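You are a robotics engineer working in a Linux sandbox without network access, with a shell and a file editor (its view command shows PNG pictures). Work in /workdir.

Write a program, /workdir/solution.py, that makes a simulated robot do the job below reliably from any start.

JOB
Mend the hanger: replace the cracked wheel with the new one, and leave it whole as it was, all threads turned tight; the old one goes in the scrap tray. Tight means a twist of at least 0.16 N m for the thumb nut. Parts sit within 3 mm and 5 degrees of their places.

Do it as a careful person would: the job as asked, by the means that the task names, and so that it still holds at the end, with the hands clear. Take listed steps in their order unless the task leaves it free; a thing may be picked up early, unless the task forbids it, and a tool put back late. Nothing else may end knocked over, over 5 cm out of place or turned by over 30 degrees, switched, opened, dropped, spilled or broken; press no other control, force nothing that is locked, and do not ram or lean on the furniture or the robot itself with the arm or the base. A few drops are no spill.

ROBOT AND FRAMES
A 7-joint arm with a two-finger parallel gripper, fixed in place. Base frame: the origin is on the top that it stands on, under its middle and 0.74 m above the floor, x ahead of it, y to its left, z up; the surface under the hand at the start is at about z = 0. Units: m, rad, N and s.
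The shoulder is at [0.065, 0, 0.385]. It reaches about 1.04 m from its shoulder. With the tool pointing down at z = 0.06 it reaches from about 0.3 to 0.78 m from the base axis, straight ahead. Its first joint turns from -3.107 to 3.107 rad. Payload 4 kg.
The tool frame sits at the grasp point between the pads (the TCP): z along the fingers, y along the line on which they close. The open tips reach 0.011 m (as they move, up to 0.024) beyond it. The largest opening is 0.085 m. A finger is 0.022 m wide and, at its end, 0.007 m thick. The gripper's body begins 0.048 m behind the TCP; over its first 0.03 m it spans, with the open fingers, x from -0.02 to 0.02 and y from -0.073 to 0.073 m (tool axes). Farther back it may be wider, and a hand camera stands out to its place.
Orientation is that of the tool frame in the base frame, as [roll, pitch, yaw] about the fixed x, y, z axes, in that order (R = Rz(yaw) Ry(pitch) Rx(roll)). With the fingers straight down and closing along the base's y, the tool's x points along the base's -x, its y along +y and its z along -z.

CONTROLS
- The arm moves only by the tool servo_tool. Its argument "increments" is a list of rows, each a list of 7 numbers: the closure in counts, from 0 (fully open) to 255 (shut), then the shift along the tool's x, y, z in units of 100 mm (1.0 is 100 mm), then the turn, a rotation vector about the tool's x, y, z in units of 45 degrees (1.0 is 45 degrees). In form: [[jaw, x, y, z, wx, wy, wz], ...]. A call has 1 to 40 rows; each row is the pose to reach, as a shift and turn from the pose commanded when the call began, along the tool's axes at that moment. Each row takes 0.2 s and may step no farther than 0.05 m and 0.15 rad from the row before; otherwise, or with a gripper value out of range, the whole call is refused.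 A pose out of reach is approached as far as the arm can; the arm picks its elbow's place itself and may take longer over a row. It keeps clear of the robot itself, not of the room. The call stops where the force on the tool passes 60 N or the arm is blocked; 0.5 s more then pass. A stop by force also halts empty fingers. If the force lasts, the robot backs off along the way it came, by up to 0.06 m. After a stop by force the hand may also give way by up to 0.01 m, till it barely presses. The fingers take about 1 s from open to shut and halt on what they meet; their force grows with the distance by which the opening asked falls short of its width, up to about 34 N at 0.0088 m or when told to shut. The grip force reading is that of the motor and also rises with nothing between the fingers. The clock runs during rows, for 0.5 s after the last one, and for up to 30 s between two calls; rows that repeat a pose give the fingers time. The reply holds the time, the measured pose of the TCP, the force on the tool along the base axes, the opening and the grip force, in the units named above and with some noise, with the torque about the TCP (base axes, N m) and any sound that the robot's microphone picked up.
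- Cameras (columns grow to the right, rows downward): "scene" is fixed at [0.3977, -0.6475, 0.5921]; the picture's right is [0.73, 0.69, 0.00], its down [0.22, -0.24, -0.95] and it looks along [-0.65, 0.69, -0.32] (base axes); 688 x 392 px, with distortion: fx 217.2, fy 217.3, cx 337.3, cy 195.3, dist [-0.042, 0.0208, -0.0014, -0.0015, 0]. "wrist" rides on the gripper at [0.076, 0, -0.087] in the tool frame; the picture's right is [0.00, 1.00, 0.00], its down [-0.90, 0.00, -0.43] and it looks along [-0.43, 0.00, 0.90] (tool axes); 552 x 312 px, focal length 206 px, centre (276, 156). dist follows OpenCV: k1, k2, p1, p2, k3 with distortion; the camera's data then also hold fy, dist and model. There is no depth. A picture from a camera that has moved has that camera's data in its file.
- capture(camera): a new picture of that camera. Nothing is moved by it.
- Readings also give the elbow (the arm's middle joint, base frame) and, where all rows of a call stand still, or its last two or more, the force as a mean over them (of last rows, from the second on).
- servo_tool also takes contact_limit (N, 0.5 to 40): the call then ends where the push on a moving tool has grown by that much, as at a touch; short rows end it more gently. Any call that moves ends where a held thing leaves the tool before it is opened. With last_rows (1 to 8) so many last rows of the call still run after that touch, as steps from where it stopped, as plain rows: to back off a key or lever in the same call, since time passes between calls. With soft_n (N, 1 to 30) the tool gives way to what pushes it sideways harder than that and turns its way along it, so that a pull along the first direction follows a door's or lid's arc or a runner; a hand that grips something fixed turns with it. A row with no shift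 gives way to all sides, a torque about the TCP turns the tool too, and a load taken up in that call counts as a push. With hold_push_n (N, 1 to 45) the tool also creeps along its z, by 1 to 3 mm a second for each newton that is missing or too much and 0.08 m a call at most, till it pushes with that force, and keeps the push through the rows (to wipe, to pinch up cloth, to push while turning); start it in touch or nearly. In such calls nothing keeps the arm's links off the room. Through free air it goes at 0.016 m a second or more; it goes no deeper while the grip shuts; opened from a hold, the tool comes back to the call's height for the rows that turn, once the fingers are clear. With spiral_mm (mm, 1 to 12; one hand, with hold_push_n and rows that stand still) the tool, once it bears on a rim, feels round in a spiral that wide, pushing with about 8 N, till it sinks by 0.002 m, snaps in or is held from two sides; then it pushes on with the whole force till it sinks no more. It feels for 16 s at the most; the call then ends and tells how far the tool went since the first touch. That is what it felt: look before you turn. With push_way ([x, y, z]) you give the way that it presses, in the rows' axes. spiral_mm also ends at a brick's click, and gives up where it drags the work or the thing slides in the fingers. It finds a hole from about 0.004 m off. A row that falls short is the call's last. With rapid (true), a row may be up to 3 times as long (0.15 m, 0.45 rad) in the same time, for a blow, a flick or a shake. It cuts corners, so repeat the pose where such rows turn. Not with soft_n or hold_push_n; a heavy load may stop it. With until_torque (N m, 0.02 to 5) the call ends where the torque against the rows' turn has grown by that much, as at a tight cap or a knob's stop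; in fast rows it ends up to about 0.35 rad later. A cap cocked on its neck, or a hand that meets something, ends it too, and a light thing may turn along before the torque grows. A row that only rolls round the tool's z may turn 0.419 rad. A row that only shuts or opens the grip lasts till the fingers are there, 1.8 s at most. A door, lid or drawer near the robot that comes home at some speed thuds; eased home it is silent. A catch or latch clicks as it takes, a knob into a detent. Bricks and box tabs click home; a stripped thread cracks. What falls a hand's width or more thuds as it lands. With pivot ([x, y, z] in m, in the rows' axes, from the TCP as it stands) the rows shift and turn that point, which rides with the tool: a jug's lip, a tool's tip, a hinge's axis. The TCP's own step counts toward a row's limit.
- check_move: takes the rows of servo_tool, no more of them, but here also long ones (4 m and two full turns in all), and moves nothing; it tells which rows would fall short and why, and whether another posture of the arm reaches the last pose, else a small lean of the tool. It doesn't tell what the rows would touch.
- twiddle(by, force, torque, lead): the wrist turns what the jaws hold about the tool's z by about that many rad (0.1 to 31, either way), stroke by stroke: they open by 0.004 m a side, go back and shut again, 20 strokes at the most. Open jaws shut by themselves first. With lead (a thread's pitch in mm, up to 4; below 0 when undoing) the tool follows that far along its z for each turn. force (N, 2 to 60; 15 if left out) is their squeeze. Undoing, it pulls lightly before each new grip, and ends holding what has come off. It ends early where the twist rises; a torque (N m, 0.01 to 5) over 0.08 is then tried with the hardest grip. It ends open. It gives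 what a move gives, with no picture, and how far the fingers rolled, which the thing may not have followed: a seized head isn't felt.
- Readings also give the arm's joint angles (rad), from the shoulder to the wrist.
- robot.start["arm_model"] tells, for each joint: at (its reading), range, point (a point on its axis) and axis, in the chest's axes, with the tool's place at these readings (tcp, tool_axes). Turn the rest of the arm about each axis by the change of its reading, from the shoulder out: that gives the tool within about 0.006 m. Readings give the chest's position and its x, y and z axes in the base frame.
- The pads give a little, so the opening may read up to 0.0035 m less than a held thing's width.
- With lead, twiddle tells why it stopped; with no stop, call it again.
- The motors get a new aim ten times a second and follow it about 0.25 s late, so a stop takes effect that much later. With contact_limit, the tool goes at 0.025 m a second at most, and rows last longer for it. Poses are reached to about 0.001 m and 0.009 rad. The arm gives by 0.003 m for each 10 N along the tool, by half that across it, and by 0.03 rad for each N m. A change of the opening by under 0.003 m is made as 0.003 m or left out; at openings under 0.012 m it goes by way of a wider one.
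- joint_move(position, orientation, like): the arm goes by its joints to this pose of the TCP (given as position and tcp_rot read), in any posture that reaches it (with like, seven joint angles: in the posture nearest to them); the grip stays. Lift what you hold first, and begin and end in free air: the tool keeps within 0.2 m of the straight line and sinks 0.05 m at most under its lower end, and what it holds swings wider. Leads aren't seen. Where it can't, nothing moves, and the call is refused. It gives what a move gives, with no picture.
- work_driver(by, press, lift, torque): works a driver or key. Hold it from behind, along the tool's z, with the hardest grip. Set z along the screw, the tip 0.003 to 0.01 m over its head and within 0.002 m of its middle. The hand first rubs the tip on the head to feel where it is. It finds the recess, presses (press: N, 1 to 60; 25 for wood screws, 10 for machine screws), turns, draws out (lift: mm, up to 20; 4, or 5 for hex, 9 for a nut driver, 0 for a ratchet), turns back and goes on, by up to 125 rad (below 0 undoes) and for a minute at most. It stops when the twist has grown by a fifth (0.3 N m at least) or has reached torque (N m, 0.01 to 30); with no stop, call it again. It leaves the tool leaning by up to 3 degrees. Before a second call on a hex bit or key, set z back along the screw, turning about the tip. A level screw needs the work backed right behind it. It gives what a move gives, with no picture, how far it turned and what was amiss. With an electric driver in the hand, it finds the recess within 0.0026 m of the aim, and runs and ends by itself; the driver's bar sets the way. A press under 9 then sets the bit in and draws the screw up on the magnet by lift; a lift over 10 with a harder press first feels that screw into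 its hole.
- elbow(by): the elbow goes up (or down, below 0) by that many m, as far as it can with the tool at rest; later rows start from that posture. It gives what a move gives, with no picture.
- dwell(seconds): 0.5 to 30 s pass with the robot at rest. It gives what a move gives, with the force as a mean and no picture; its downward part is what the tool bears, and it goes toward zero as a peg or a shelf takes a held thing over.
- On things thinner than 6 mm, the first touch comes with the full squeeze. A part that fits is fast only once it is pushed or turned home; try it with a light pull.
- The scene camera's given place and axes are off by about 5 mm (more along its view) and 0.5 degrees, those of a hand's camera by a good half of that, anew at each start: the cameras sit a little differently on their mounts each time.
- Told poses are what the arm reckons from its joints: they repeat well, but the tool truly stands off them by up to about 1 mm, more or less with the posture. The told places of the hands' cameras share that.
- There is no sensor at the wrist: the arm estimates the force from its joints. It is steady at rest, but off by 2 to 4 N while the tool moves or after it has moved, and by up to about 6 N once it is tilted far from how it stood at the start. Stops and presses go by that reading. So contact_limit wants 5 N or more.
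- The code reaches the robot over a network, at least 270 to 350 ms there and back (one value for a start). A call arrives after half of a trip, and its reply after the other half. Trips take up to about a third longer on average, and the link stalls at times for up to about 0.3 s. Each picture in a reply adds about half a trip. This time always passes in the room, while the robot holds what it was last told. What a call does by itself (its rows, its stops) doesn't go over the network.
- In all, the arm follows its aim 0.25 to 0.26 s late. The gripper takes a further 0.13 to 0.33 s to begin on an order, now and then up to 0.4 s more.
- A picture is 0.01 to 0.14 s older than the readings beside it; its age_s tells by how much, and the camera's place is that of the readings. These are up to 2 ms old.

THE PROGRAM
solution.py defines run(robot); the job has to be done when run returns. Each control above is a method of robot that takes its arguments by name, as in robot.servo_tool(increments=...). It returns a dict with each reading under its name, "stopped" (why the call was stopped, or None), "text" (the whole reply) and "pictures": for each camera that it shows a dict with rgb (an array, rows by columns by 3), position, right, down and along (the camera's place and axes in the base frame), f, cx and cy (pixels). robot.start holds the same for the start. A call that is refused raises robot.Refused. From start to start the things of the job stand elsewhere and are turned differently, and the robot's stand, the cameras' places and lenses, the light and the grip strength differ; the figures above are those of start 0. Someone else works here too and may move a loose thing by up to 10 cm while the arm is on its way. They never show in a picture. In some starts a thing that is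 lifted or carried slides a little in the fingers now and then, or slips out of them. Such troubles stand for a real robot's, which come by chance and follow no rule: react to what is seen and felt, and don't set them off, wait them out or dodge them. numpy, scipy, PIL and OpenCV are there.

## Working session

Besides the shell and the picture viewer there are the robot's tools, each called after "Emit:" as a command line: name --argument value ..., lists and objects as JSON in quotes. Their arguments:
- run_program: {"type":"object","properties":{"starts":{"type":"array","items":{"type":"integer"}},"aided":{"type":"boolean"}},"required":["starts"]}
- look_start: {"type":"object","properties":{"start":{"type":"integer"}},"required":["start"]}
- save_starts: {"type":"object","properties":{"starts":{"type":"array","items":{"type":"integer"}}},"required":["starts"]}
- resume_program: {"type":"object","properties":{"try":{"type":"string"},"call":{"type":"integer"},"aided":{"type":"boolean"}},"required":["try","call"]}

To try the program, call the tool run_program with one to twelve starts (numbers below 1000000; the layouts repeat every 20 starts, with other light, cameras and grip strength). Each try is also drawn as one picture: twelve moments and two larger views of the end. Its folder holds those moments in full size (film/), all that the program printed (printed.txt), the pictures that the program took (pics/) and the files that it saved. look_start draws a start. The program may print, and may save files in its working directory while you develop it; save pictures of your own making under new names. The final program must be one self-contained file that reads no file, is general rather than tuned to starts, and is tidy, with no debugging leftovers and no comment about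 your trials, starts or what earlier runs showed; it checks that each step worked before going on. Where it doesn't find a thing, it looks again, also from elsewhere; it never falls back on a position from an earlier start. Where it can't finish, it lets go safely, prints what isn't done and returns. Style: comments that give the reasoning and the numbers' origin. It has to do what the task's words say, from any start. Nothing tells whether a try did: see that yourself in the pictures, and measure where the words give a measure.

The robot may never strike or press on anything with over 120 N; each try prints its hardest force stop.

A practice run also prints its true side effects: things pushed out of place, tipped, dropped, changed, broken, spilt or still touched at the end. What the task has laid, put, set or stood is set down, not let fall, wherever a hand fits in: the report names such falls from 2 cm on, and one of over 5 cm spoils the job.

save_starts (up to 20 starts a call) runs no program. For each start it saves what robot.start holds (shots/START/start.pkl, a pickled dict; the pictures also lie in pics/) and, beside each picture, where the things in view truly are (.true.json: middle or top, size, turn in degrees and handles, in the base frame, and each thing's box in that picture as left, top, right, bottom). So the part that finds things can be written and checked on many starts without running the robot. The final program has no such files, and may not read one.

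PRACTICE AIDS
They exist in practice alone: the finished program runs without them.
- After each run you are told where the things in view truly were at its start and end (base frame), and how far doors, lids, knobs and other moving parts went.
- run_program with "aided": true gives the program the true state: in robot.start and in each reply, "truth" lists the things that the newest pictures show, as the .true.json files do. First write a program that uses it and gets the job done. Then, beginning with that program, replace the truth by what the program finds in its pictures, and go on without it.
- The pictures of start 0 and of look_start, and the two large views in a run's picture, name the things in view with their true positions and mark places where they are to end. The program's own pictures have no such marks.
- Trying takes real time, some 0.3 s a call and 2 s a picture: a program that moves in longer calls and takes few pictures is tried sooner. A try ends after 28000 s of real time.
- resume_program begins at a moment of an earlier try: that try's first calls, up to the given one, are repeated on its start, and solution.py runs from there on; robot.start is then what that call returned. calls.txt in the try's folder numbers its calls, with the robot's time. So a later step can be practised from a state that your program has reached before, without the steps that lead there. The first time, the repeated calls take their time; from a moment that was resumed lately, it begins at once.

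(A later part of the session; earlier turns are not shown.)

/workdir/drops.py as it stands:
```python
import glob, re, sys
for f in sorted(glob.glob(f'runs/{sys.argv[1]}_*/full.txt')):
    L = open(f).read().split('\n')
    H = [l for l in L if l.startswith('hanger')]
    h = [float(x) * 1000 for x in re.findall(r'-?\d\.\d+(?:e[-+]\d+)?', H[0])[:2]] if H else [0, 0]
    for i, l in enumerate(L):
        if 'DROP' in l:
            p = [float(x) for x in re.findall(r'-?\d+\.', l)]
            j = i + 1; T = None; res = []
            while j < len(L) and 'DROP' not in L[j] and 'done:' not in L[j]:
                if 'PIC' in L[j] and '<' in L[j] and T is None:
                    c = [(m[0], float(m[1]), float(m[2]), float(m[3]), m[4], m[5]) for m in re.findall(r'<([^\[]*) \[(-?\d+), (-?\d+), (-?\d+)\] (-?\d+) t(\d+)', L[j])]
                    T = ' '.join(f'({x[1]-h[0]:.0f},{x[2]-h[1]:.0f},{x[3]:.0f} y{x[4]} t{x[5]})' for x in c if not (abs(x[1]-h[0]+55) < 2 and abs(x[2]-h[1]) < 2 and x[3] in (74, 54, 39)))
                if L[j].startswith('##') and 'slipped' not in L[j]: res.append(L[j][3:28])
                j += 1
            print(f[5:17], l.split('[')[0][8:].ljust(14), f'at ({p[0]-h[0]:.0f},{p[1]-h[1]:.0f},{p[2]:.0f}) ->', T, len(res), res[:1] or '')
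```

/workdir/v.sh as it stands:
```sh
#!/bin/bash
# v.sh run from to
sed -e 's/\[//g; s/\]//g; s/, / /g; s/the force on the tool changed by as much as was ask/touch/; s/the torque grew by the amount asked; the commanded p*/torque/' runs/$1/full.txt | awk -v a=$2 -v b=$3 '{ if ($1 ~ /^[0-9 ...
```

```bash
cd /workdir && python drops.py 019 | cut -c1-200
```

```text
019_start313 nut            at (-30,-140,125) -> (23,-140,8 y123 t0) 0 
019_start313 cover plate    at (-0,-20,137) -> (-3,-79,3 y-1 t180) 1 ['something keeps the finge']
019_start313 cracked wheel  at (48,-4,125) -> (216,-130,9 y174 t0) (213,17,9 y-145 t180) 0 
019_start313 spacer         at (78,-70,125) -> (78,-135,10 y-67 t90) 2 ["the spacer didn't lie fla"]
019_start313 cover plate    at (-13,-73,142) -> (2,-85,3 y9 t0) 1 ['something keeps the finge']
019_start313 nut            at (-64,-35,125) -> (-127,121,12 y138 t35) (55,0,74 y-145 t0) 1 ["the nut didn't lie flat; "]
019_start313 nut            at (-10,-43,125) -> (97,-71,8 y-141 t0) (55,0,74 y-145 t0) 0 
019_start313 nut            at (-41,-7,125) -> (1,-107,8 y162 t180) (55,0,74 y-145 t0) 3 ["the nut didn't lie flat; "]
019_start314 nut            at (45,-111,125) -> (63,-223,14 y-116 t90) 2 ["the nut didn't lie flat; "]
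019_start314 nut            at (-58,-148,125) -> (-37,-159,8 y134 t180) (84,-147,8 y-68 t0) 1 ["the nut didn't lie flat; "]
019_start314 nut            at (172,-147,26) -> (176,-148,8 y134 t180) (84,-147,8 y-68 t0) 2 ["the nut didn't lie flat; "]
019_start314 nut            at (-58,-148,125) -> (-5,-147,8 y79 t0) (84,-147,8 y-68 t0) 0 
019_start314 cover plate    at (0,-0,125) -> (51,-90,3 y16 t180) 0 
019_start314 cover plate    at (50,-90,125) -> (67,-77,3 y-3 t180) 1 ['something keeps the finge']
019_start314 cracked wheel  at (83,20,135) -> (205,-55,9 y63 t0) (158,76,9 y-173 t0) 0 
019_start314 new wheel      at (92,-13,125) -> (182,-56,9 y64 t180) (310,155,13 y-173 t0) 0 
019_start314 new wheel      at (86,-14,125) -> (230,2,9 y-119 t0) (310,155,13 y-173 t0) 0 
019_start314 new wheel      at (229,1,56) -> (234,-3,9 y-119 t0) (310,155,13 y-173 t0) 0 
019_start314 cover plate    at (20,-117,125) -> (15,-82,3 y-3 t180) 1 ['something keeps the finge']
019_start314 nut            at (61,-65,125) -> (-16,-150,8 y76 t0) (10,-122,14 y-7 t90) 1 ["the nut didn't lie flat; "]
019_start314 nut            at (43,-134,125) -> (-16,-150,8 y76 t0) (254,-0,14 y-136 t90) 11 ['the fingers missed the nu']
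019_start315 nut            at (55,0,125) -> (69,-202,8 y171 t0) 0 
019_start315 nut            at (-92,-71,125) -> (-96,-92,8 y78 t180) (10,-140,8 y171 t0) 1 ["the nut didn't lie flat; "]
019_start315 nut            at (-95,-92,125) -> (-60,-104,8 y76 t180) (10,-140,8 y171 t0) 2 ["the nut didn't lie flat; "]
019_start315 nut            at (-20,-148,125) -> (-65,-142,8 y137 t0) (10,-140,8 y171 t0) 1 ['the fingers missed the nu']
019_start315 spacer         at (55,0,125) -> (89,-120,10 y-50 t90) 13 ['the fingers missed the sp']
019_start316 spacer         at (152,-220,125) -> (169,-254,6 y-4 t0) 0 
019_start316 cracked wheel  at (152,4,177) -> (68,-123,9 y83 t0) (263,-1,13 y2 t0) 1 ['something keeps the finge']
019_start317 nut            at (46,-197,125) -> (44,-237,8 y91 t0) 0 
019_start317 cracked wheel  at (122,17,160) -> (-3,-182,9 y30 t0) (441,68,9 y-114 t180) 0 
019_start317 spacer         at (173,-275,26) -> (174,-274,6 y0 t0) 0 
019_start317 nut            at (-44,-78,125) -> (-36,-89,8 y150 t0) (55,-0,74 y-102 t0) 0 
019_start318 nut            at (90,-140,125) -> (129,-140,8 y123 t0) 3 ['the fingers missed the nu']
019_start318 nut            at (199,-173,125) -> (150,-79,8 y119 t0) (126,-136,8 y132 t0) 0 
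019_start318 cover plate    at (108,-72,142) -> (96,-103,3 y2 t0) 0 
019_start318 cover plate    at (97,-103,24) -> (98,-102,3 y2 t0) 0 
019_start318 cover plate    at (120,-40,150) -> (146,-82,3 y1 t0) 0 
019_start318 cracked wheel  at (55,-1,88) -> (229,-35,9 y175 t0) (54,-1,39 y0 t0) 0 
019_start318 nut            at (272,-174,131) -> (28,-139,8 y117 t0) (276,-175,14 y-24 t90) 1 ["the nut didn't lie flat; "]
019_start319 nut            at (-13,-112,125) -> (-38,-101,8 y-96 t180) 4 ["the nut didn't lie flat; "]
019_start319 nut            at (126,-184,155) -> (292,-168,14 y-167 t90) 2 ["the nut didn't lie flat; "]
019_start319 nut            at (152,-174,130) -> (148,-204,8 y7 t180) 2 ["the nut didn't lie flat; "]
019_start319 spacer         at (58,-70,125) -> (62,-122,6 y0 t0) 0 
019_start319 spacer         at (62,-122,92) -> (62,-122,6 y1 t0) 1 ['the fingers missed the sp']
019_start319 spacer         at (60,-140,125) -> (92,-141,6 y1 t0) 0 
019_start319 cracked wheel  at (53,-1,125) -> (307,-59,9 y49 t0) (147,133,28 y-90 t90) 0 
019_start320 nut            at (83,-53,125) -> (105,-91,8 y80 t0) 0 
019_start320 new wheel      at (124,19,125) -> (194,14,9 y-42 t180) (341,19,13 y0 t0) 0 
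019_start320 new wheel      at (90,3,125) -> (-14,9,44 y-138 t48) (341,19,13 y0 t0) 1 ["the new wheel didn't lie "]
019_start320 nut            at (77,-26,125) -> (66,-132,8 y67 t0) (55,-0,83 y66 t0) 0 
019_start321 nut            at (-129,-141,125) -> (-91,-141,8 y67 t0) (12,-140,8 y-157 t0) 0 
019_start321 spacer         at (90,-105,125) -> (83,-82,10 y35 t90) 1 ["the spacer didn't lie fla"]
019_start321 spacer         at (85,-81,125) -> (23,-75,6 y-39 t180) 1 ["the spacer didn't lie fla"]
019_start321 spacer         at (61,-141,125) -> (69,-144,6 y177 t180) 0 
019_start321 cover plate    at (-29,-106,125) -> (-0,-75,3 y-4 t0) 1 ['something keeps the finge']
019_start321 nut            at (46,-35,125) -> (-88,-140,8 y68 t0) (89,60,26 y169 t90) 1 ['the fingers missed the nu']
019_start321 nut            at (-1,-53,125) -> (102,-201,8 y-67 t180) (89,60,26 y169 t90) 1 ["the nut didn't lie flat; "]
019_start321 nut            at (72,-63,125) -> (102,-201,8 y-67 t180) (64,-60,15 y-158 t142) 8 ["the nut didn't lie flat; "]
019_start322 cover plate    at (8,-26,138) -> (3,-118,11 y15 t174) 1 ['something keeps the finge']
019_start322 cover plate    at (46,-102,175) -> (77,-135,3 y-10 t180) 0 
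019_start322 cover plate    at (56,-108,133) -> (29,-76,3 y-4 t180) 1 ['something keeps the finge']
019_start322 spacer         at (96,-152,125) -> (122,-151,6 y0 t0) 0 
019_start322 spacer         at (67,-31,125) -> (180,-54,10 y134 t90) 10 ['the fingers missed the sp']
019_start322 spacer         at (69,-17,125) -> (78,-65,10 y169 t90) 2 ['something keeps the finge']
019_start323 nut            at (4,-84,125) -> (1,-91,8 y-149 t180) 12 ["the nut didn't lie flat; "]
019_start323 nut            at (80,-140,125) -> None 0 
019_start330 cover plate    at (-0,-0,75) -> (-0,-0,63 y0 t0) 0 
019_start330 cracked wheel  at (263,93,172) -> (178,-121,9 y66 t0) (288,100,13 y0 t0) 0 
019_start330 new wheel      at (179,-121,91) -> (172,-109,9 y65 t0) (295,92,13 y57 t0) 0 
019_start330 nut            at (73,-32,125) -> (79,-227,8 y67 t0) (75,144,20 y-15 t180) 1 ["the nut didn't lie flat; "]
019_start330 nut            at (124,32,125) -> (79,-227,8 y67 t0) (146,-29,8 y-37 t180) 2 ["the nut didn't lie flat; "]
```

```bash
cd /workdir && ./v.sh 019_start323 56 200 200 | grep -v "travel\|^   match" | cut -c1-200 | head -150
```

```text
## the nut slipped out of the fingers; trying again
57 154s grip 1 p 419.1 150.1 124.6 r 0.0 -0.004 F 0.5 -0.9 0.2 Tz -0.03 w 42.9 gf 0
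58 155s unwind/roll 3 p 419.8 150.4 125.1 r 0.0 0.398 F -0.4 0.9 0.2 Tz 0.07 w 42.9 gf 0
59 157s pick/reach_round/search/search/grip 1 p 419.5 150.4 124.9 r 0.0 0.397 F -0.4 0.9 0.2 Tz 0.07 w 85.1 gf 0
61 PIC 6 pick/reach_round/search/search/look_at/look <thumb nut 395 290 74 0 t0> <thumb nut 451 199 8 -149 t180>
63 PIC 7 pick/reach_round/search/search/look_at/look <thumb nut 395 290 74 0 t0> <thumb nut 451 199 8 -149 t180>
   spot nut True 452.0 197.9 13.6 -3.7
64 163s pick/reach_round/grip 1 p 418.5 189.9 189.8 r 0.0 -0.002 F 0.5 -1.0 -0.0 Tz -0.01 w 43.2 gf 0
66 PIC 8 pick/reach_round/look
   spot nut True 453.2 198.4 16.0 -3.7
68 171s pick/reach_round/lower 22 cont=10 p 454.0 198.6 25.9 r 0.0 -0.002 F 1.0 0.6 0.2 Tz 0.05 w 43.2 gf 0 <thumb nut 451 199 8 -149 t180>
69 173s pick/grip 1 p 453.5 198.2 25.7 r 0.002 -0.002 F 0.2 0.7 0.2 Tz 0.09 w 28.5 gf 41 <thumb nut 451 198 8 -150 t180>
70 PIC 9 pick/look
   spot nut False 453.2 198.4 16.0 -3.7
71 178s pick/rise/move 4 cont=25 p 453.2 198.2 125.4 r 0.0 -0.002 F 0.3 -0.5 -1.6 Tz -0.15 w 28.5 gf 41 <thumb nut 451 198 108 -150 t180>
## the nut didn't lie flat; trying again
73 PIC 10 put_aside/park/look_at/look
75 187s put_aside/park/set_down/lower 26 cont=10 p 550.8 150.2 25.6 r -0.004 -0.002 F 0.1 -0.6 5.8 Tz 0.21 w 27.2 gf 41 <thumb nut 548 150 8 -156 t180>
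76 189s put_aside/park/set_down/release/grip 1 p 550.8 150.2 25.5 r -0.004 -0.002 F 0.5 -0.4 0.8 Tz 0.22 w 43.5 gf 0 <thumb nut 548 150 8 -156 t180>
77 191s put_aside/park/set_down/rise/move 4 p 549.8 150.5 125.2 r -0.005 -0.002 F -0.4 -1.0 0.4 Tz 0.0 w 43.5 gf 0
78 193s pick/reach_round/search/search/grip 1 p 549.9 150.4 124.8 r -0.004 -0.002 F -0.4 -1.0 0.5 Tz 0.01 w 85.1 gf 0
80 PIC 11 pick/reach_round/search/search/look_at/look <thumb nut 395 290 74 0 t0> <thumb nut 548 150 8 -156 t180>
82 PIC 12 pick/reach_round/search/search/look_at/look <thumb nut 395 290 74 0 t0> <thumb nut 548 150 8 -156 t180>
   spot nut True 549.2 149.4 14.9 -3.7
83 199s pick/reach_round/grip 1 p 550.1 190.1 190.1 r 0.0 -0.005 F 0.1 -0.1 -0.2 Tz 0.07 w 43.5 gf 0
85 PIC 13 pick/reach_round/look
   spot nut True 550.1 149.5 16.0 -3.7
87 207s pick/reach_round/lower 22 cont=10 p 550.7 149.9 26.1 r 0.0 -0.005 F -0.2 0.0 0.3 Tz 0.23 w 43.5 gf 0 <thumb nut 548 150 8 -156 t180>
88 209s pick/grip 1 p 550.6 149.9 26.2 r 0.0 -0.003 F -0.4 0.1 0.4 Tz 0.23 w 27.2 gf 41 <thumb nut 548 150 8 -158 t180>
89 PIC 14 pick/look
   spot nut False 550.1 149.5 16.0 -3.7
90 215s pick/rise/move 4 cont=25 p 550.5 149.8 125.0 r 0.0 -0.003 F 0.0 0.0 -0.9 Tz -0.11 w 27.2 gf 41 <thumb nut 548 150 107 -158 t180>
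## the nut didn't lie flat; trying again
92 PIC 15 put_aside/tumble/look_at/look
95 228s put_aside/tumble/lower 26 cont=10 p 602.9 119.3 24.0 r -1.229 1.388 F -3.4 1.7 7.4 Tz -0.14 w 27.2 gf 41 <thumb nut 606 135 15 -50 t109>
96 230s put_aside/tumble/release/grip 1 p 602.9 119.3 23.9 r -1.231 1.388 F -1.8 2.6 2.1 Tz -0.16 w 43.5 gf 0 <thumb nut 605 130 14 -11 t90>
99 237s pick/reach_round/search/search/grip 1 p 603.5 119.4 125.0 r 0.0 1.382 F 0.2 -0.6 -0.1 Tz 0.08 w 85.1 gf 0
101 PIC 16 pick/reach_round/search/search/look_at/look <thumb nut 395 290 74 0 t0> <thumb nut 605 130 14 -11 t90>
103 PIC 17 pick/reach_round/search/search/look_at/look <thumb nut 395 290 74 0 t0> <thumb nut 605 130 14 -11 t90>
   spot nut False 603.2 119.7 16.0 1383.3
104 244s pick/reach_round/grip 1 p 603.0 159.8 189.7 r 0.002 -0.003 F -0.1 -0.3 1.2 Tz 0.06 w 43.5 gf 0
106 PIC 18 pick/reach_round/look
   spot nut False 613.2 129.7 16.0 1383.3
108 253s pick/reach_round/lower 22 cont=10 p 613.3 130.0 25.1 r -0.003 0.38 F -0.1 1.0 0.7 Tz 0.14 w 43.5 gf 0 <thumb nut 605 130 14 -11 t90>
109 254s pick/grip 1 p 613.5 130.2 25.6 r -0.003 0.38 F -0.2 1.1 1.1 Tz 0.13 w 16.0 gf 40 <thumb nut 606 127 14 22 t90>
110 PIC 19 pick/look
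   spot nut False 613.2 129.7 16.0 1383.3
111 260s pick/rise/move 4 cont=25 p 613.9 129.4 125.3 r -0.005 0.38 F 0.3 -0.7 -0.8 Tz -0.23 w 16.0 gf 41 <thumb nut 606 126 113 22 t90>
## the nut didn't lie flat; trying again
113 PIC 20 put_aside/park/look_at/look
115 269s put_aside/park/set_down/lower 26 cont=10 p 550.7 150.4 25.5 r -0.002 -0.004 F -1.7 -0.7 8.2 Tz 0.08 w 16.0 gf 41 <thumb nut 542 150 14 0 t90>
116 271s put_aside/park/set_down/release/grip 1 p 550.8 150.4 25.5 r -0.002 -0.004 F 0.2 -0.7 0.4 Tz 0.02 w 43.5 gf 0 <thumb nut 542 150 14 0 t90>
117 273s put_aside/park/set_down/rise/move 4 p 549.8 150.2 124.8 r -0.002 -0.004 F 0.4 -0.2 -0.3 Tz -0.09 w 43.2 gf 0
118 274s pick/reach_round/search/search/grip 1 p 550.0 150.3 124.6 r -0.002 -0.004 F 0.4 -0.2 -0.3 Tz -0.07 w 85.1 gf 0
120 PIC 21 pick/reach_round/search/search/look_at/look <thumb nut 395 290 74 0 t0> <thumb nut 542 150 14 0 t90>
122 PIC 22 pick/reach_round/search/search/look_at/look <thumb nut 395 290 74 0 t0> <thumb nut 542 150 14 0 t90>
   spot nut False 549.5 150.0 16.0 -1574.5
123 280s pick/reach_round/grip 1 p 549.4 189.9 190.0 r -0.001 -0.004 F -0.1 0.5 -0.0 Tz 0.09 w 43.2 gf 0
125 PIC 23 pick/reach_round/look
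   spot nut False 547.5 150.0 16.0 -1574.5
127 290s pick/reach_round/lower 22 cont=10 p 547.0 150.3 25.3 r 0.0 -0.772 F -0.3 0.1 0.7 Tz 0.2 w 43.2 gf 0 <thumb nut 542 150 14 0 t90>
128 291s pick/grip 1 p 547.0 150.2 25.1 r 0.0 -0.772 F -0.3 -0.1 0.9 Tz 0.2 w 16.0 gf 41 <thumb nut 543 154 14 -44 t90>
129 PIC 24 pick/look
   spot nut False 547.5 150.0 16.0 -1574.5
130 297s pick/rise/move 4 cont=25 p 547.7 149.8 125.4 r 0.0 -0.772 F -0.1 0.3 -0.1 Tz -0.08 w 16.0 gf 41 <thumb nut 544 154 114 -44 t90>
## the nut didn't lie flat; trying again
132 PIC 25 put_aside/park/look_at/look
134 307s put_aside/park/set_down/lower 26 cont=10 p 548.6 149.7 25.0 r -0.002 -0.004 F -0.7 0.1 1.6 Tz 0.1 w 16.0 gf 41 stopped in row 26: touch <thumb nut 543 150 14 -1 t90>
135 309s put_aside/park/set_down/release/grip 1 p 548.7 149.8 24.9 r -0.002 -0.004 F -0.4 0.5 1.2 Tz 0.1 w 43.5 gf 0 <thumb nut 543 150 14 0 t90>
136 310s put_aside/park/set_down/rise/move 4 p 548.6 150.1 125.4 r -0.002 -0.004 F -0.1 0.2 0.5 Tz -0.07 w 43.5 gf 0
137 312s pick/reach_round/search/search/grip 1 p 548.7 150.1 124.9 r -0.002 -0.004 F -0.1 0.2 0.5 Tz -0.07 w 84.8 gf 0
139 PIC 26 pick/reach_round/search/search/look_at/look <thumb nut 395 290 74 0 t0> <thumb nut 543 150 14 0 t90>
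141 PIC 27 pick/reach_round/search/search/look_at/look <thumb nut 395 290 74 0 t0> <thumb nut 543 150 14 0 t90>
   spot nut False 549.5 150.0 16.0 -1574.5
142 318s pick/reach_round/grip 1 p 549.8 190.0 189.7 r 0.002 -0.003 F -0.1 -0.6 0.7 Tz 0.02 w 43.2 gf 0
144 PIC 28 pick/reach_round/look
   spot nut False 549.5 150.0 16.0 -1574.5
146 327s pick/reach_round/lower 22 cont=10 p 550.3 149.8 25.4 r -0.004 -0.775 F -0.6 0.2 1.0 Tz 0.18 w 43.2 gf 0 <thumb nut 543 150 14 0 t90>
147 329s pick/grip 1 p 550.2 149.8 25.8 r -0.004 -0.775 F -0.7 0.1 1.2 Tz 0.17 w 27.2 gf 40 <thumb nut 546 152 14 0 t90>
148 PIC 29 pick/look
   spot nut False 549.5 150.0 16.0 -1574.5
149 334s pick/rise/move 4 cont=25 p 550.0 150.5 125.0 r -0.004 -0.775 F -0.2 -0.4 -0.6 Tz -0.13 w 27.2 gf 40 <thumb nut 545 153 113 0 t90>
## the nut didn't lie flat; trying again
151 PIC 30 put_aside/tumble/look_at/look
154 349s put_aside/tumble/lower 26 cont=10 p 603.6 119.6 25.0 r -1.227 1.389 F -3.5 2.6 9.9 Tz -0.08 w 27.2 gf 41 <thumb nut 607 129 16 95 t131>
155 351s put_aside/tumble/release/grip 1 p 603.5 119.6 24.9 r -1.227 1.389 F -2.1 3.5 2.8 Tz -0.06 w 42.9 gf 0 <thumb nut 598 128 8 90 t180>
158 357s pick/reach_round/search/search/grip 1 p 603.1 119.8 124.7 r 0.0 1.382 F -0.4 -0.5 -0.2 Tz 0.08 w 84.8 gf 0
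160 PIC 31 pick/reach_round/search/search/look_at/look <thumb nut 395 290 74 0 t0> <thumb nut 598 128 8 90 t180>
162 PIC 32 pick/reach_round/search/search/look_at/look <thumb nut 395 290 74 0 t0> <thumb nut 598 128 8 90 t180>
   spot nut True 599.4 127.3 14.3 1383.3
163 364s pick/reach_round/grip 1 p 602.6 160.0 189.7 r 0.002 -0.005 F -0.2 -1.4 2.1 Tz -0.03 w 43.2 gf 0
165 PIC 33 pick/reach_round/look
   spot nut True 600.0 127.2 16.0 1383.3
167 374s pick/reach_round/lower 22 cont=10 p 600.2 127.3 25.2 r 0.004 1.382 F 0.4 -0.7 0.3 Tz 0.16 w 43.2 gf 0 <thumb nut 598 128 8 90 t180>
168 377s pick/grip 1 p 600.1 127.4 25.7 r 0.002 1.382 F -0.1 -0.4 0.8 Tz 0.11 w 28.8 gf 41 <thumb nut 600 128 8 92 t180>
169 PIC 34 pick/look
   spot nut False 600.0 127.2 16.0 1383.3
170 382s pick/rise/move 4 cont=25 p 599.9 127.1 125.1 r 0.002 1.382 F 1.1 -1.0 0.2 Tz -0.17 w 28.8 gf 41 <thumb nut 600 127 107 92 t180>
## the nut didn't lie flat; trying again
172 PIC 35 put_aside/tumble/look_at/look
175 397s put_aside/tumble/lower 26 cont=10 p 603.7 119.7 21.9 r -1.223 1.381 F -2.3 3.3 4.7 Tz -0.12 w 28.8 gf 41 <thumb nut 607 136 16 113 t110>
176 399s put_aside/tumble/release/grip 1 p 603.8 119.6 20.9 r -1.218 1.382 F -1.9 3.7 3.9 Tz -0.13 w 43.5 gf 0 <thumb nut 603 132 14 167 t90>
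179 405s pick/reach_round/search/search/grip 1 p 603.2 119.8 124.9 r 0.002 1.388 F 0.8 -0.4 -0.2 Tz -0.01 w 85.1 gf 0
181 PIC 36 pick/reach_round/search/search/look_at/look <thumb nut 395 290 74 0 t0> <thumb nut 603 132 14 167 t90>
183 PIC 37 pick/reach_round/search/search/look_at/look <thumb nut 395 290 74 0 t0> <thumb nut 603 132 14 167 t90>
   spot nut False 603.2 119.7 16.0 1383.3
184 413s pick/reach_round/grip 1 p 603.0 159.9 189.4 r -0.002 0.0 F 0.0 -0.4 0.3 Tz -0.04 w 43.5 gf 0
186 PIC 38 pick/reach_round/look
   spot nut False 611.2 129.7 16.0 1383.3
188 424s pick/reach_round/lower 22 cont=10 p 610.9 129.5 25.3 r 0.0 2.381 F -0.8 0.3 0.2 Tz 0.07 w 43.5 gf 0 <thumb nut 603 132 14 167 t90>
189 426s pick/grip 1 p 611.3 129.5 25.8 r 0.002 2.385 F -0.5 0.6 0.6 Tz 0.01 w 16.0 gf 40 <thumb nut 605 135 14 137 t90>
190 PIC 39 pick/look
   spot nut False 611.2 129.7 16.0 1383.3
191 431s pick/rise/move 4 cont=25 p 611.1 129.8 125.2 r 0.002 2.385 F -0.7 -0.8 0.0 Tz -0.02 w 16.0 gf 41 <thumb nut 605 135 113 137 t90>
## the nut didn't lie flat; trying again
193 PIC 40 put_aside/park/look_at/look
195 444s put_aside/park/set_down/lower 26 cont=10 p 549.8 149.7 25.9 r 0.003 -0.002 F -3.5 -1.1 7.9 Tz 0.22 w 16.0 gf 41 <thumb nut 558 150 14 0 t90>
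196 446s put_aside/park/set_down/release/grip 1 p 549.8 149.8 25.8 r 0.003 0.0 F -0.6 -0.1 -0.2 Tz 0.23 w 43.5 gf 0 <thumb nut 558 150 14 0 t90>
197 447s put_aside/park/set_down/rise/move 4 p 549.5 149.4 125.7 r 0.002 -0.002 F -0.5 -0.4 0.1 Tz -0.06 w 43.5 gf 0
198 449s pick/reach_round/search/search/grip 1 p 549.5 149.5 125.2 r 0.003 0.0 F -0.5 -0.4 0.1 Tz -0.07 w 85.1 gf 0
200 PIC 41 pick/reach_round/search/search/look_at/look <thumb nut 395 290 74 0 t0> <thumb nut 558 150 14 0 t90>
```

```bash
cd /workdir && ./v.sh 019_start315 275 345 230 | grep -v "travel" | cut -c1-230 | head -70; echo; ./v.sh 019_start314 551 590 230 | grep -v "travel" | cut -c1-230 | head -50
```

```text
## the spacer slipped out of the fingers; trying again
276 627s grip 1 p 557.9 85.0 125.2 r 0.0 0.0 F -1.9 -0.0 -1.8 Tz 0.04 w 36.0 gf 0
277 628s unwind/roll 3 p 557.8 85.0 125.1 r 0.0 0.169 F -1.6 -0.2 -0.9 Tz -0.01 w 36.0 gf 0
278 630s pick/reach_round/search/search/grip 1 p 557.9 85.0 125.1 r 0.0 0.169 F -1.6 -0.2 -1.0 Tz -0.01 w 85.3 gf 0
280 PIC 54 pick/reach_round/search/search/look_at/look <el spacer 445 190 54 0 t0> <el spacer 588 70 10 -50 t90>
282 PIC 55 pick/reach_round/search/search/look_at/look <el spacer 445 190 54 0 t0> <el spacer 588 70 10 -50 t90>
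   match (0.72 673 214 27 1) (0.71 556 188 52 1)
   spot spacer True 673.5 214.4 25.9 1.1
283 636s pick/reach_round/grip 1 p 558.5 124.8 190.0 r 0.0 0.004 F -0.9 -2.0 0.9 Tz -0.17 w 36.4 gf 0
285 PIC 56 pick/reach_round/look
   match (0.93 677 220 26 1) (0.2 693 210 26 1)
   spot spacer True 676.9 220.6 25.9 1.1
287 645s pick/reach_round/lower 20 cont=10 p 676.7 221.2 40.3 r 0.0 0.005 F -1.6 -0.7 0.0 Tz 0.02 w 36.4 gf 0 <wheel 675 221 9 163 t0>
288 647s pick/grip 1 p 677.1 221.3 41.1 r -0.002 0.005 F -2.4 -0.1 1.1 Tz 0.07 w 0.0 gf 30 <wheel 675 220 9 163 t0>
## the fingers missed the spacer; trying again
289 648s grip 1 p 676.5 220.8 40.4 r 0.0 0.004 F -2.1 0.2 2.1 Tz -0.05 w 36.0 gf 0
290 650s unwind/rise/move 4 p 677.0 220.2 124.8 r -0.002 0.004 F -3.0 -0.2 -0.2 Tz -0.05 w 36.0 gf 0
291 651s unwind/roll 3 p 676.8 220.9 124.8 r 0.002 0.34 F -2.3 -0.6 0.3 Tz -0.16 w 36.0 gf 0
292 653s pick/reach_round/search/search/grip 1 p 676.7 220.9 124.7 r 0.002 0.339 F -2.3 -0.6 0.3 Tz -0.16 w 85.3 gf 0
294 PIC 57 pick/reach_round/search/search/look_at/look <el spacer 445 190 54 0 t0> <el spacer 588 70 10 -50 t90>
296 PIC 58 pick/reach_round/search/search/look_at/look <el spacer 445 190 54 0 t0> <el spacer 588 70 10 -50 t90>
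   match (0.97 673 205 17 1) (0.71 555 190 47 1)
   spot spacer True 673.3 204.9 15.4 1.1
297 660s pick/reach_round/grip 1 p 677.3 260.3 189.6 r -0.002 0.004 F -1.6 -0.3 -1.3 Tz 0.0 w 36.9 gf 0
299 PIC 59 pick/reach_round/look
   match (0.98 672 205 12 1) (0.21 692 214 12 1)
   spot spacer True 672.0 205.0 12.0 1.1
301 668s pick/reach_round/lower 22 cont=10 p 672.4 206.0 40.4 r -0.002 0.004 F -2.0 -0.7 0.8 Tz -0.09 w 36.9 gf 0 stopped in row 20: touch <wheel 675 205 9 163 t0>
302 669s pick/reach_round/drag/rise/move 4 p 672.2 206.1 124.9 r -0.002 0.004 F -3.2 -1.0 -1.6 Tz -0.05 w 36.9 gf 0
303 671s pick/reach_round/drag/grip 1 p 672.2 206.1 124.5 r -0.002 0.004 F -3.2 -1.0 -1.7 Tz -0.05 w 0.0 gf 32
305 677s pick/reach_round/drag/lower 23 cont=6 p 672.4 205.1 41.3 r -0.002 0.004 F -2.7 -0.2 2.1 Tz -0.02 w 0.0 gf 30 stopped in row 20: touch <wheel 675 205 9 163 t0>
306 680s pick/reach_round/drag 11 hold=12 p 686.6 171.0 41.1 r -0.009 0.005 F -3.7 4.3 12.1 Tz -0.14 w 0.0 gf 30 <wheel 690 172 9 163 t0>
307 683s pick/reach_round/drag/rise/move 4 p 683.9 166.6 114.5 r -0.002 0.004 F -1.7 -1.0 -1.1 Tz -0.08 w 0.0 gf 32
## something keeps the fingers from the spacer; trying again
308 684s grip 1 p 683.9 166.5 114.5 r -0.002 0.004 F -1.7 -0.9 -1.0 Tz -0.09 w 36.0 gf 0
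309 686s unwind/rise/move 2 p 683.6 166.4 124.7 r -0.002 0.004 F -1.8 -0.5 -1.4 Tz -0.1 w 36.0 gf 0
310 687s unwind/roll 3 p 684.1 166.3 124.9 r 0.0 0.258 F -2.2 -1.2 -1.3 Tz -0.12 w 36.0 gf 0
311 689s pick/reach_round/search/search/grip 1 p 684.0 166.5 124.8 r 0.0 0.258 F -2.2 -1.2 -1.3 Tz -0.12 w 85.3 gf 0
313 PIC 60 pick/reach_round/search/search/look_at/look <el spacer 445 190 54 0 t0> <el spacer 588 70 10 -50 t90>
315 PIC 61 pick/reach_round/search/search/look_at/look <el spacer 445 190 54 0 t0> <el spacer 588 70 10 -50 t90>
   match (0.97 685 166 17 1) (0.71 555 190 47 1)
   spot spacer True 684.6 165.6 14.6 1.1
316 695s pick/reach_round/grip 1 p 671.6 245.2 189.4 r -0.002 0.002 F -1.5 -1.6 -0.2 Tz -0.12 w 36.4 gf 0
318 PIC 62 pick/reach_round/look
   match (0.98 684 166 12 1) (0.22 704 175 12 1)
   spot spacer True 683.4 166.1 12.0 1.1
320 703s pick/reach_round/lower 22 cont=10 p 684.4 166.6 40.2 r -0.002 0.002 F -2.0 0.2 -0.6 Tz -0.07 w 36.4 gf 0 stopped in row 20: touch <wheel 688 167 9 163 t0>
321 705s pick/reach_round/drag/rise/move 4 p 684.0 166.5 125.3 r -0.004 0.002 F -1.4 -2.5 -0.9 Tz -0.04 w 36.4 gf 0
322 706s pick/reach_round/drag/grip 1 p 684.0 166.4 124.9 r -0.002 0.002 F -1.4 -2.6 -0.9 Tz -0.04 w 0.0 gf 32
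324 712s pick/reach_round/drag/lower 22 cont=6 p 683.7 166.2 41.2 r -0.002 0.002 F -3.3 -0.6 -0.4 Tz -0.11 w 0.0 gf 33 stopped in row 21: touch <wheel 688 167 9 163 t0>
325 716s pick/reach_round/drag 11 hold=12 p 698.8 128.3 41.3 r -0.009 0.0 F -1.1 -1.0 12.9 Tz -0.02 w 0.0 gf 30 <wheel 703 129 9 163 t0>
326 717s pick/reach_round/drag/rise/move 4 p 695.2 127.6 115.4 r -0.003 0.002 F -1.1 -1.5 -0.5 Tz -0.05 w 0.0 gf 32
## something keeps the fingers from the spacer; trying again
327 719s grip 1 p 695.2 127.6 115.1 r -0.001 0.002 F -1.1 -1.5 -0.6 Tz -0.05 w 36.0 gf 0
328 720s unwind/rise/move 2 p 694.9 127.4 124.5 r -0.003 0.002 F -2.4 -1.6 -1.4 Tz -0.01 w 36.0 gf 0
329 721s unwind/roll 3 p 695.7 127.8 124.3 r -0.002 0.198 F -1.2 -1.5 -0.2 Tz -0.1 w 36.0 gf 0
330 723s pick/reach_round/search/search/grip 1 p 695.8 127.9 124.6 r -0.004 0.198 F -1.2 -1.5 -0.2 Tz -0.1 w 85.3 gf 0
332 PIC 63 pick/reach_round/search/search/look_at/look <el spacer 445 190 54 0 t0> <el spacer 588 70 10 -50 t90>
334 PIC 64 pick/reach_round/search/search/look_at/look <el spacer 445 190 54 0 t0> <el spacer 588 70 10 -50 t90>
   match (0.95 696 128 17 1) (0.76 554 190 47 1)
   spot spacer True 696.0 127.2 14.6 1.1
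335 729s pick/reach_round/grip 1 p 683.6 206.5 189.5 r -0.002 0.002 F -2.6 -0.6 -0.3 Tz -0.07 w 36.9 gf 0
337 PIC 65 pick/reach_round/look
   match (0.96 695 127 12 1) (0.23 715 137 12 1)
   spot spacer True 694.6 127.7 12.0 1.1
339 738s pick/reach_round/lower 21 cont=10 p 696.4 127.7 27.0 r -0.002 0.002 F -2.4 -0.4 -0.3 Tz -0.1 w 36.9 gf 0
340 741s pick/grip 1 p 695.3 127.7 26.5 r -0.002 0.002 F -2.4 -0.5 -0.2 Tz -0.11 w 0.0 gf 32
## the fingers missed the spacer; trying again
341 743s grip 1 p 695.3 127.6 25.6 r -0.002 0.002 F -2.9 -1.4 0.6 Tz 0.01 w 36.0 gf 0
342 744s unwind/rise/move 4 p 694.9 127.7 125.7 r -0.002 0.002 F -1.2 -1.0 0.0 Tz -0.14 w 36.0 gf 0

551 1206s grip 1 p 531.6 40.4 125.3 r 0.0 0.001 F -1.3 0.2 1.5 Tz 0.06 w 42.9 gf 0
552 1207s unwind/roll 3 p 531.7 40.5 125.3 r 0.0 0.084 F -1.1 1.5 1.1 Tz -0.08 w 42.9 gf 0
553 1209s pick/reach_round/search/search/grip 1 p 531.6 40.5 125.2 r 0.0 0.084 F -1.0 1.5 1.0 Tz -0.08 w 85.3 gf 0
555 PIC 109 pick/reach_round/search/search/look_at/look <thumb nut 383 39 8 76 t0> <thumb nut 653 189 14 -136 t90>
557 PIC 110 pick/reach_round/search/search/look_at/look <thumb nut 383 39 8 76 t0> <thumb nut 653 189 14 -136 t90>
   match (0.41 502 150 16 2) (0.39 404 43 41 2)
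   spot nut False 531.6 40.4 125.3 2.1
   match (0.41 502 150 16 2) (0.39 404 43 41 2)
   spot nut False 531.6 40.4 125.3 2.1
559 PIC 111 pick/reach_round/search/search/look_at/look <thumb nut 383 39 8 76 t0> <thumb nut 653 189 14 -136 t90>
561 PIC 112 pick/reach_round/search/search/look_at/look <thumb nut 383 39 8 76 t0> <thumb nut 653 189 14 -136 t90>
   match (0.55 402 30 41 2) (0.19 641 -168 91 2)
   spot nut False 531.6 40.4 125.3 2.1
   match (0.55 402 30 41 2) (0.19 641 -168 91 2)
   spot nut True 403.1 30.9 40.4 2.1
562 1221s pick/reach_round/grip 1 p 531.0 -59.8 190.0 r -0.005 0.003 F 1.4 -0.7 2.0 Tz 0.02 w 43.2 gf 0
564 PIC 113 pick/reach_round/look
   match (0.7 395 38 40 2) (0.15 386 33 40 2)
   spot nut True 395.9 37.7 40.4 2.1
566 1229s pick/reach_round/lower 18 cont=10 p 396.1 38.0 50.1 r 0.0 0.004 F -1.3 -0.6 2.7 Tz 0.06 w 43.2 gf 0
567 1231s pick/grip 1 p 396.0 37.9 50.0 r 0.0 0.004 F -1.2 -0.7 2.7 Tz 0.06 w 0.0 gf 26
## the fingers missed the nut; trying again
568 1233s grip 1 p 396.0 37.9 50.0 r 0.0 0.005 F -1.2 -0.7 2.6 Tz 0.06 w 43.5 gf 0
569 1234s unwind/rise/move 3 p 395.7 38.0 125.0 r 0.0 0.005 F -0.4 -1.3 1.5 Tz -0.05 w 43.5 gf 0
570 1236s unwind/roll 3 p 395.7 37.8 124.7 r 0.0 0.112 F -1.7 -0.1 0.9 Tz -0.05 w 43.5 gf 0
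571 1238s pick/reach_round/search/search/grip 1 p 395.7 37.8 124.7 r 0.0 0.11 F -1.6 -0.2 0.9 Tz -0.05 w 85.3 gf 0
573 PIC 114 pick/reach_round/search/search/look_at/look <thumb nut 383 39 8 76 t0> <thumb nut 653 189 14 -136 t90>
575 PIC 115 pick/reach_round/search/search/look_at/look <thumb nut 383 39 8 76 t0> <thumb nut 653 189 14 -136 t90>
   match (0.89 383 39 21 2) (0.35 499 151 16 2)
   spot nut False 395.9 37.7 40.4 2.1
   match (0.89 383 39 21 2) (0.35 499 151 16 2)
   spot nut False 395.9 37.7 40.4 2.1
577 PIC 116 pick/reach_round/search/search/look_at/look <thumb nut 383 39 8 76 t0> <thumb nut 653 189 14 -136 t90>
579 PIC 117 pick/reach_round/search/search/look_at/look <thumb nut 383 39 8 76 t0> <thumb nut 653 189 14 -136 t90>
   match (0.54 389 26 36 2) (0.25 404 -14 86 2)
   spot nut False 395.9 37.7 40.4 2.1
   match (0.54 389 26 36 2) (0.25 404 -14 86 2)
   spot nut True 389.2 25.8 35.4 2.1
580 1250s pick/reach_round/grip 1 p 395.7 -62.1 189.9 r 0.0 0.002 F -0.5 -1.6 2.3 Tz -0.01 w 42.9 gf 0
582 PIC 118 pick/reach_round/look
   match (0.75 390 38 35 2) (0.16 389 29 35 2)
   spot nut True 391.1 37.6 35.4 2.1
584 1257s pick/reach_round/lower 19 cont=10 p 391.3 37.6 44.9 r 0.002 0.002 F 1.8 0.0 1.8 Tz 0.07 w 42.9 gf 0
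585 1259s pick/grip 1 p 391.4 37.6 45.0 r 0.0 0.002 F 1.7 -0.0 1.9 Tz 0.07 w 0.0 gf 29
## the fingers missed the nut; trying again
586 1261s grip 1 p 391.4 37.6 45.0 r 0.0 0.002 F 1.7 -0.0 1.9 Tz 0.07 w 43.5 gf 0
587 1263s unwind/rise/move 4 p 390.8 37.6 125.1 r 0.0 0.002 F 0.7 -1.5 0.4 Tz -0.01 w 43.5 gf 0
588 1264s unwind/roll 3 p 391.1 37.9 125.4 r 0.0 0.108 F -0.5 0.1 2.2 Tz -0.18 w 43.5 gf 0
589 1266s pick/reach_round/search/search/grip 1 p 391.0 37.9 125.3 r 0.0 0.108 F -0.5 0.0 2.2 Tz -0.17 w 85.3 gf 0
```

```bash
cd /workdir && cat dat.py show.py; cat t13.py
```

```text
from show import *
from vis import *
def mk(r,mount=np.zeros(6)):
    return View(r['pictures']['wrist'],np.array(r['arm']['position']),Rotation.from_euler('xyz',r['arm']['tcp_rot']).as_matrix(),r['arm']['grip_width'],mount)
def tr(r,n,near=None):
    c=[t for t in r['truth'] if t['name']==n]
    if not c: return None
    return min(c,key=lambda t:np.hypot(*(np.array(t['centre'])[:2]-np.array(r['arm']['position'] if near is None else near)[:2])))
def logs(p): 
    for d in sorted(glob.glob(p)): yield d,pickle.load(open(d+'/log.pkl','rb'))
def draw(v,r,outline,pose,k=2):
    im=cv2.resize(bgr(r),None,fx=k,fy=k,interpolation=cv2.INTER_CUBIC)
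    for u in (v.project(place_outline(v,outline,pose)[0])+.5)*k-.5:
        if 0<=u[0]<im.shape[1]-1 and 0<=u[1]<im.shape[0]-1: im[int(round(u[1])),int(round(u[0]))]=(0,255,0)
    return im
def hanger(sx=0.020,ty=0.0565,wx=0.091,wy=0.0175,fx=0.089,fy=-0.030,sy=0.149,rn=0.01425,rh=0.0049,zn=0.082,zb=0.018,tx=0.022):
    o=[line((sx,0.06),(sx,sy-.002),zb,.006),line((-sx,sy-.002),(-sx,.06),zb,.006),line((sx-.002,sy),(-sx+.002,sy),zb,.006),
       line((wx-.01,wy+(ty-wy)*.01/(wx-tx)),(tx,ty),zb,.006),line((-tx,ty),(-wx+.01,wy+(ty-wy)*.01/(wx-tx)),zb,.006),
       line((-.08,fy),(.08,fy),zb,.006),rectangle(.08,.018,.065,.005)]
    for x in(-.055,.055): o+=[circle(rn,x,zn),circle(rh,x,zn,12)]
    return np.vstack(o)
import pickle,cv2,numpy as np,glob,sys
def grid(ims,cols,out):
    ims=list(ims)
    while len(ims)%cols: ims.append(ims[0]*0)
    cv2.imwrite(out,np.vstack([np.hstack(ims[r:r+cols]) for r in range(0,len(ims),cols)]))
def bgr(r,t=''):
    im=r['pictures']['wrist']['rgb'][:,:,::-1].copy(); cv2.putText(im,t,(5,15),0,0.5,(0,255,0),1); return im
from dat import *
def lumps(views, kind, centre, half):
    cell = 0.002
    found = []
    for z in np.arange(0.008, 0.045, 0.003):
        grid = level_grid(centre, z, int(half / cell), cell)
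        samples = [view.sample(view.project(grid)) for view in views]
        patch = np.float32([has_colour(colours, kind.colour) & seen for colours, seen in samples])
        blur = 0.25 * kind.width / cell
        score = cv2.GaussianBlur(patch.min(0), None, blur) - 2 * cv2.GaussianBlur(patch.max(0), None, 4 * blur)
        peaks = (score == cv2.dilate(score, np.ones((9, 9)))) & (score > 0.05)
        found += zip(score[peaks], grid[peaks])
    out=[]
    for s,p in sorted(found, key=lambda peak: -peak[0]):
        if all(np.linalg.norm(p[:2]-q[:2])>0.02 for _,q in out): out.append((s,p))
    return out
for d,L in logs('runs/018_*'):
    S=[r for r in L if 'search' in r['tag']]; seenk=set()
    for a,b in zip(S[::2],S[1::2]):
        V=[mk(r,r['mount']) for r in (a,b)]; c=(np.array(a['arm']['position'])+b['arm']['position'])/2
        for k,n in((NUT,'thumb nut'),(SPACER,'steel spacer')):
            T=[t for t in a['truth']+b['truth'] if t['name']==n]
            odd=[t for t in T if 10<t['tilt']<170 and np.abs(np.array(t['centre'])[:2]-c[:2]).max()<0.13]
            key=(n,tuple(np.round(c,2)))
            if not odd and int(abs(c[0]*1e3)+len(n))%4 or key in seenk: continue
            seenk.add(key); out=[]
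            for s,p in lumps(V,k,c,0.13)[:3]:
                t=min(T,key=lambda t:np.linalg.norm(np.array(t['centre'])-p)) if T else None
                e=(p-t['centre'])*1000 if t else np.full(3,99)
                out.append(f"{s:.2f} t{t['tilt']} e{np.round(e).astype(int).tolist()}" if np.linalg.norm(e)<25 else f"{s:.2f} FALSE@{np.round((p-a['hanger'][:3])*1000).astype(int).tolist()}")
            fl=''
            for t in odd[:1]:
                m=[(s,p) for s,p in match(V,k.outline,t['centre'],0.02,k.height+np.arange(0,0.085,0.005),[0])][:1]; fl=f"ODD t{t['tilt']} flat {m[0][0]:.2f}"
            print(d[-3:],n[-3:],fl,out)
```

```bash
cd /workdir && ./v.sh 019_start322 277 330 200 | grep "PIC\|match\|spot\|##\|lower\|pick/grip" | sed 's/pick.reach_round.//; s/search.search.look_at.//' | cut -c1-170 | head -36; echo; ./v.sh 019_start322 489 523 200 | grep "PIC\|match\|spot\|##\|lower\|pick/grip" | sed 's/pick.reach_round.//; s/search.search.look_at.//' | cut -c1-170;  echo; ./v.sh 019_start318 122 135 200 | grep "PIC\|match\|spot\|##\|lower\|pick/grip" | sed 's/pick.reach_round.//; s/search.search.look_at.//' | cut -c1-170; echo;  ./v.sh 019_start319 339 352 200 | grep "PIC\|match\|spot\|##\|lower\|pick/grip" | sed 's/pick.reach_round.//; s/search.search.look_at.//' | cut -c1-170; echo;  ./v.sh 019_start315 214 231 200 | grep "PIC\|match\|spot\|##\|lower\|pick/grip" | sed 's/pick.reach_round.//; s/search.search.look_at.//' | cut -c1-170
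```

```text
## the spacer slipped out of the fingers; trying again
282 PIC 42 look <el spacer 395 90 54 0 t0> <el spacer 630 36 10 134 t90>
284 PIC 43 look <el spacer 395 90 54 0 t0> <el spacer 630 36 10 134 t90>
   match (0.71 504 90 47 0) (0.47 396 90 62 0)
   spot spacer False 505.4 89.9 124.9 0.3
   match (0.71 504 90 47 0) (0.47 396 90 62 0)
   spot spacer False 505.4 89.9 124.9 0.3
   match (0.43 506 89 60 0)
   spot spacer True 505.6 88.7 59.5 0.3
287 686s lower 13 cont=10 p 505.1 89.0 73.3 r 0.002 0.002 F -0.2 1.3 0.2 Tz 0.12 w 36.4 gf 0 <wheel 505 90 39 143 t0>
288 687s pick/grip 1 p 505.1 89.8 73.6 r 0.0 0.002 F -0.2 2.3 0.3 Tz 0.34 w 10.1 gf 45 <wheel 505 90 39 143 t0>
## the fingers missed the spacer; trying again
294 PIC 44 look <el spacer 395 90 54 0 t0> <el spacer 630 36 10 134 t90>
296 PIC 45 look <el spacer 395 90 54 0 t0> <el spacer 630 36 10 134 t90>
   match (0.67 504 89 47 0) (0.49 631 38 17 0)
   spot spacer False 505.6 88.7 59.5 0.3
299 PIC 46 look
   match (0.39 630 36 12 0) (0.22 634 53 12 0)
   spot spacer False 629.6 36.7 12.0 0.3
301 709s lower 22 cont=10 p 630.2 37.5 57.7 r -0.002 -0.797 F 0.4 0.7 2.1 Tz 0.05 w 36.4 gf 0 stopped in row 16: touch
305 718s drag/lower 23 cont=6 p 630.8 36.9 43.7 r 0.0 -0.798 F -0.5 1.1 0.3 Tz 0.11 w 0.0 gf 35 stopped in row 20: touch <el spacer 630 36 10 134 t90>
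## something keeps the fingers from the spacer; trying again
313 PIC 47 look <el spacer 395 90 54 0 t0> <el spacer 646 -1 10 134 t90>
315 PIC 48 look <el spacer 395 90 54 0 t0> <el spacer 646 -1 10 134 t90>
   match (0.94 725 -15 22 0) (0.68 530 -57 72 0)
   spot spacer True 724.6 -14.9 21.5 0.3
318 PIC 49 look
   match (0.97 725 -16 21 0) (0.27 745 -8 21 0)
   spot spacer True 724.6 -16.0 21.5 0.3
320 746s lower 20 cont=10 p 725.0 -16.0 44.8 r 0.002 0.601 F 0.5 0.5 1.2 Tz 0.13 w 36.0 gf 0 stopped in row 20: touch <ked wheel 726 -15 13 7 t0> <crap tray 723 -15 18 -1
324 757s drag/lower 21 cont=6 p 725.2 -16.0 45.7 r 0.002 0.601 F 0.0 2.3 0.3 Tz 0.06 w 0.0 gf 36 stopped in row 21: touch <ked wheel 727 -15 13 7 t0> <crap tray 723 -15 1
## something keeps the fingers from the spacer; trying again

## the spacer slipped out of the fingers; trying again
494 PIC 87 look <el spacer 395 90 54 0 t0> <el spacer 528 25 10 169 t90>
496 PIC 88 look <el spacer 395 90 54 0 t0> <el spacer 528 25 10 169 t90>
   match (0.95 714 3 22 1074) (0.69 524 -66 77 1074)
   spot spacer False 587.6 -7.6 125.2 1074.1
499 PIC 89 look
   match (0.46 528 28 12 1074) (0.14 514 30 12 1074)
   spot spacer False 527.6 24.4 12.0 1074.1
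501 1091s lower 22 cont=10 p 528.3 24.2 34.7 r -0.004 -1.199 F 0.1 0.0 2.6 Tz -0.13 w 36.7 gf 0 stopped in row 22: touch <el spacer 528 25 10 169 t90>
505 1101s drag/lower 22 cont=6 p 527.3 24.6 43.8 r -0.005 -1.199 F -0.2 1.6 -0.2 Tz 0.13 w 0.0 gf 35 stopped in row 19: touch <el spacer 528 25 10 170 t90>
## something keeps the fingers from the spacer; trying again
513 PIC 90 look <el spacer 395 90 54 0 t0> <el spacer 556 -4 10 169 t90>
515 PIC 91 look <el spacer 395 90 54 0 t0> <el spacer 556 -4 10 169 t90>
   match (0.71 504 90 47 1074) (0.67 429 -54 77 1074)
   spot spacer False 527.6 24.4 12.0 1074.1
518 PIC 92 look
   match (0.47 556 -2 12 1074) (0.09 541 1 12 1074)
   spot spacer False 555.6 -3.6 12.0 1074.1
520 1128s lower 21 cont=10 p 555.7 -3.4 25.6 r 0.006 0.0 F 1.0 1.4 0.3 Tz 0.18 w 36.7 gf 0 <el spacer 556 -4 10 169 t90>
521 1130s pick/grip 1 p 555.6 -3.3 25.7 r 0.006 0.0 F 1.1 1.4 0.3 Tz 0.17 w 12.1 gf 45 <el spacer 555 -3 10 179 t90>
522 PIC 93 pick/look
   match (0.2 564 -4 12 1074) (0.2 559 -3 12 1074)
   spot spacer False 555.6 -3.6 12.0 1074.1
## the spacer didn't lie flat; trying again
## Stopped: the spacer can't be handled. Not done: fit the spacer; fit the cover plate; screw on and tighten the nuts.

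## the nut slipped out of the fingers; trying again
127 PIC 12 look <thumb nut 376 59 8 -179 t180> <thumb nut 479 0 8 122 t0>
129 PIC 13 look <thumb nut 376 59 8 -179 t180> <thumb nut 479 0 8 122 t0>
   match (0.86 377 58 16 0) (0.37 252 101 16 0)
   spot nut True 376.9 58.3 13.4 -0.3
132 PIC 14 look
   match (0.87 379 58 16 0) (0.15 358 75 16 0)
   spot nut True 378.6 58.4 16.0 -0.3
134 328s lower 22 cont=10 p 378.1 58.4 25.2 r 0.003 1.199 F -0.6 -0.5 1.1 Tz 0.07 w 43.5 gf 0
135 330s pick/grip 1 p 378.1 58.5 25.3 r 0.002 1.199 F -0.4 -0.6 1.1 Tz 0.06 w 0.0 gf 32
## the fingers missed the nut; trying again

## the spacer slipped out of the fingers; trying again
344 PIC 66 look <el spacer 445 190 54 0 t0> <el spacer 561 68 6 1 t0>
346 PIC 67 look <el spacer 445 190 54 0 t0> <el spacer 561 68 6 1 t0>
   match (0.95 561 68 12 1) (0.77 554 189 47 1)
   spot spacer True 560.5 67.9 12.2 0.9
349 PIC 68 look
   match (0.96 561 68 12 1) (0.13 548 50 12 1)
   spot spacer True 560.8 68.0 12.0 0.9
351 766s lower 22 cont=10 p 560.8 67.8 25.5 r 0.002 0.0 F 2.4 2.3 -1.6 Tz -0.18 w 36.5 gf 0
352 767s pick/grip 1 p 560.7 67.8 25.5 r 0.002 0.0 F 2.4 2.4 -1.5 Tz -0.19 w 0.0 gf 24
## the fingers missed the spacer; trying again

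## the nut slipped out of the fingers; trying again
219 PIC 41 look <thumb nut 434 48 8 137 t0> <thumb nut 509 50 8 171 t0>
221 PIC 42 look <thumb nut 434 48 8 137 t0> <thumb nut 509 50 8 171 t0>
   match (0.91 434 48 16 1199) (0.39 399 151 16 1199)
   spot nut False 369.7 48.8 125.2 1199.4
   match (0.91 434 48 16 1199) (0.39 399 151 16 1199)
   spot nut False 369.7 48.8 125.2 1199.4
223 PIC 43 look <thumb nut 434 48 8 137 t0> <thumb nut 509 50 8 171 t0>
225 PIC 44 look <thumb nut 434 48 8 137 t0> <thumb nut 509 50 8 171 t0>
   match (0.65 434 38 31 1199) (0.52 434 30 41 1199)
   spot nut True 433.7 40.6 27.1 1199.4
228 PIC 45 look
   match (0.84 439 48 27 1199) (0.19 429 48 27 1199)
   spot nut True 438.1 47.7 27.1 1199.4
230 534s lower 20 cont=10 p 438.0 47.3 36.6 r -0.002 0.002 F -1.2 -0.1 -0.7 Tz -0.19 w 42.8 gf 0 <thumb nut 434 48 8 137 t0>
231 536s pick/grip 1 p 439.8 46.7 39.5 r -0.005 0.0 F -1.1 -0.8 2.2 Tz -0.09 w 0.0 gf 30 <thumb nut 435 58 8 165 t0>
## the fingers missed the nut; trying again
```

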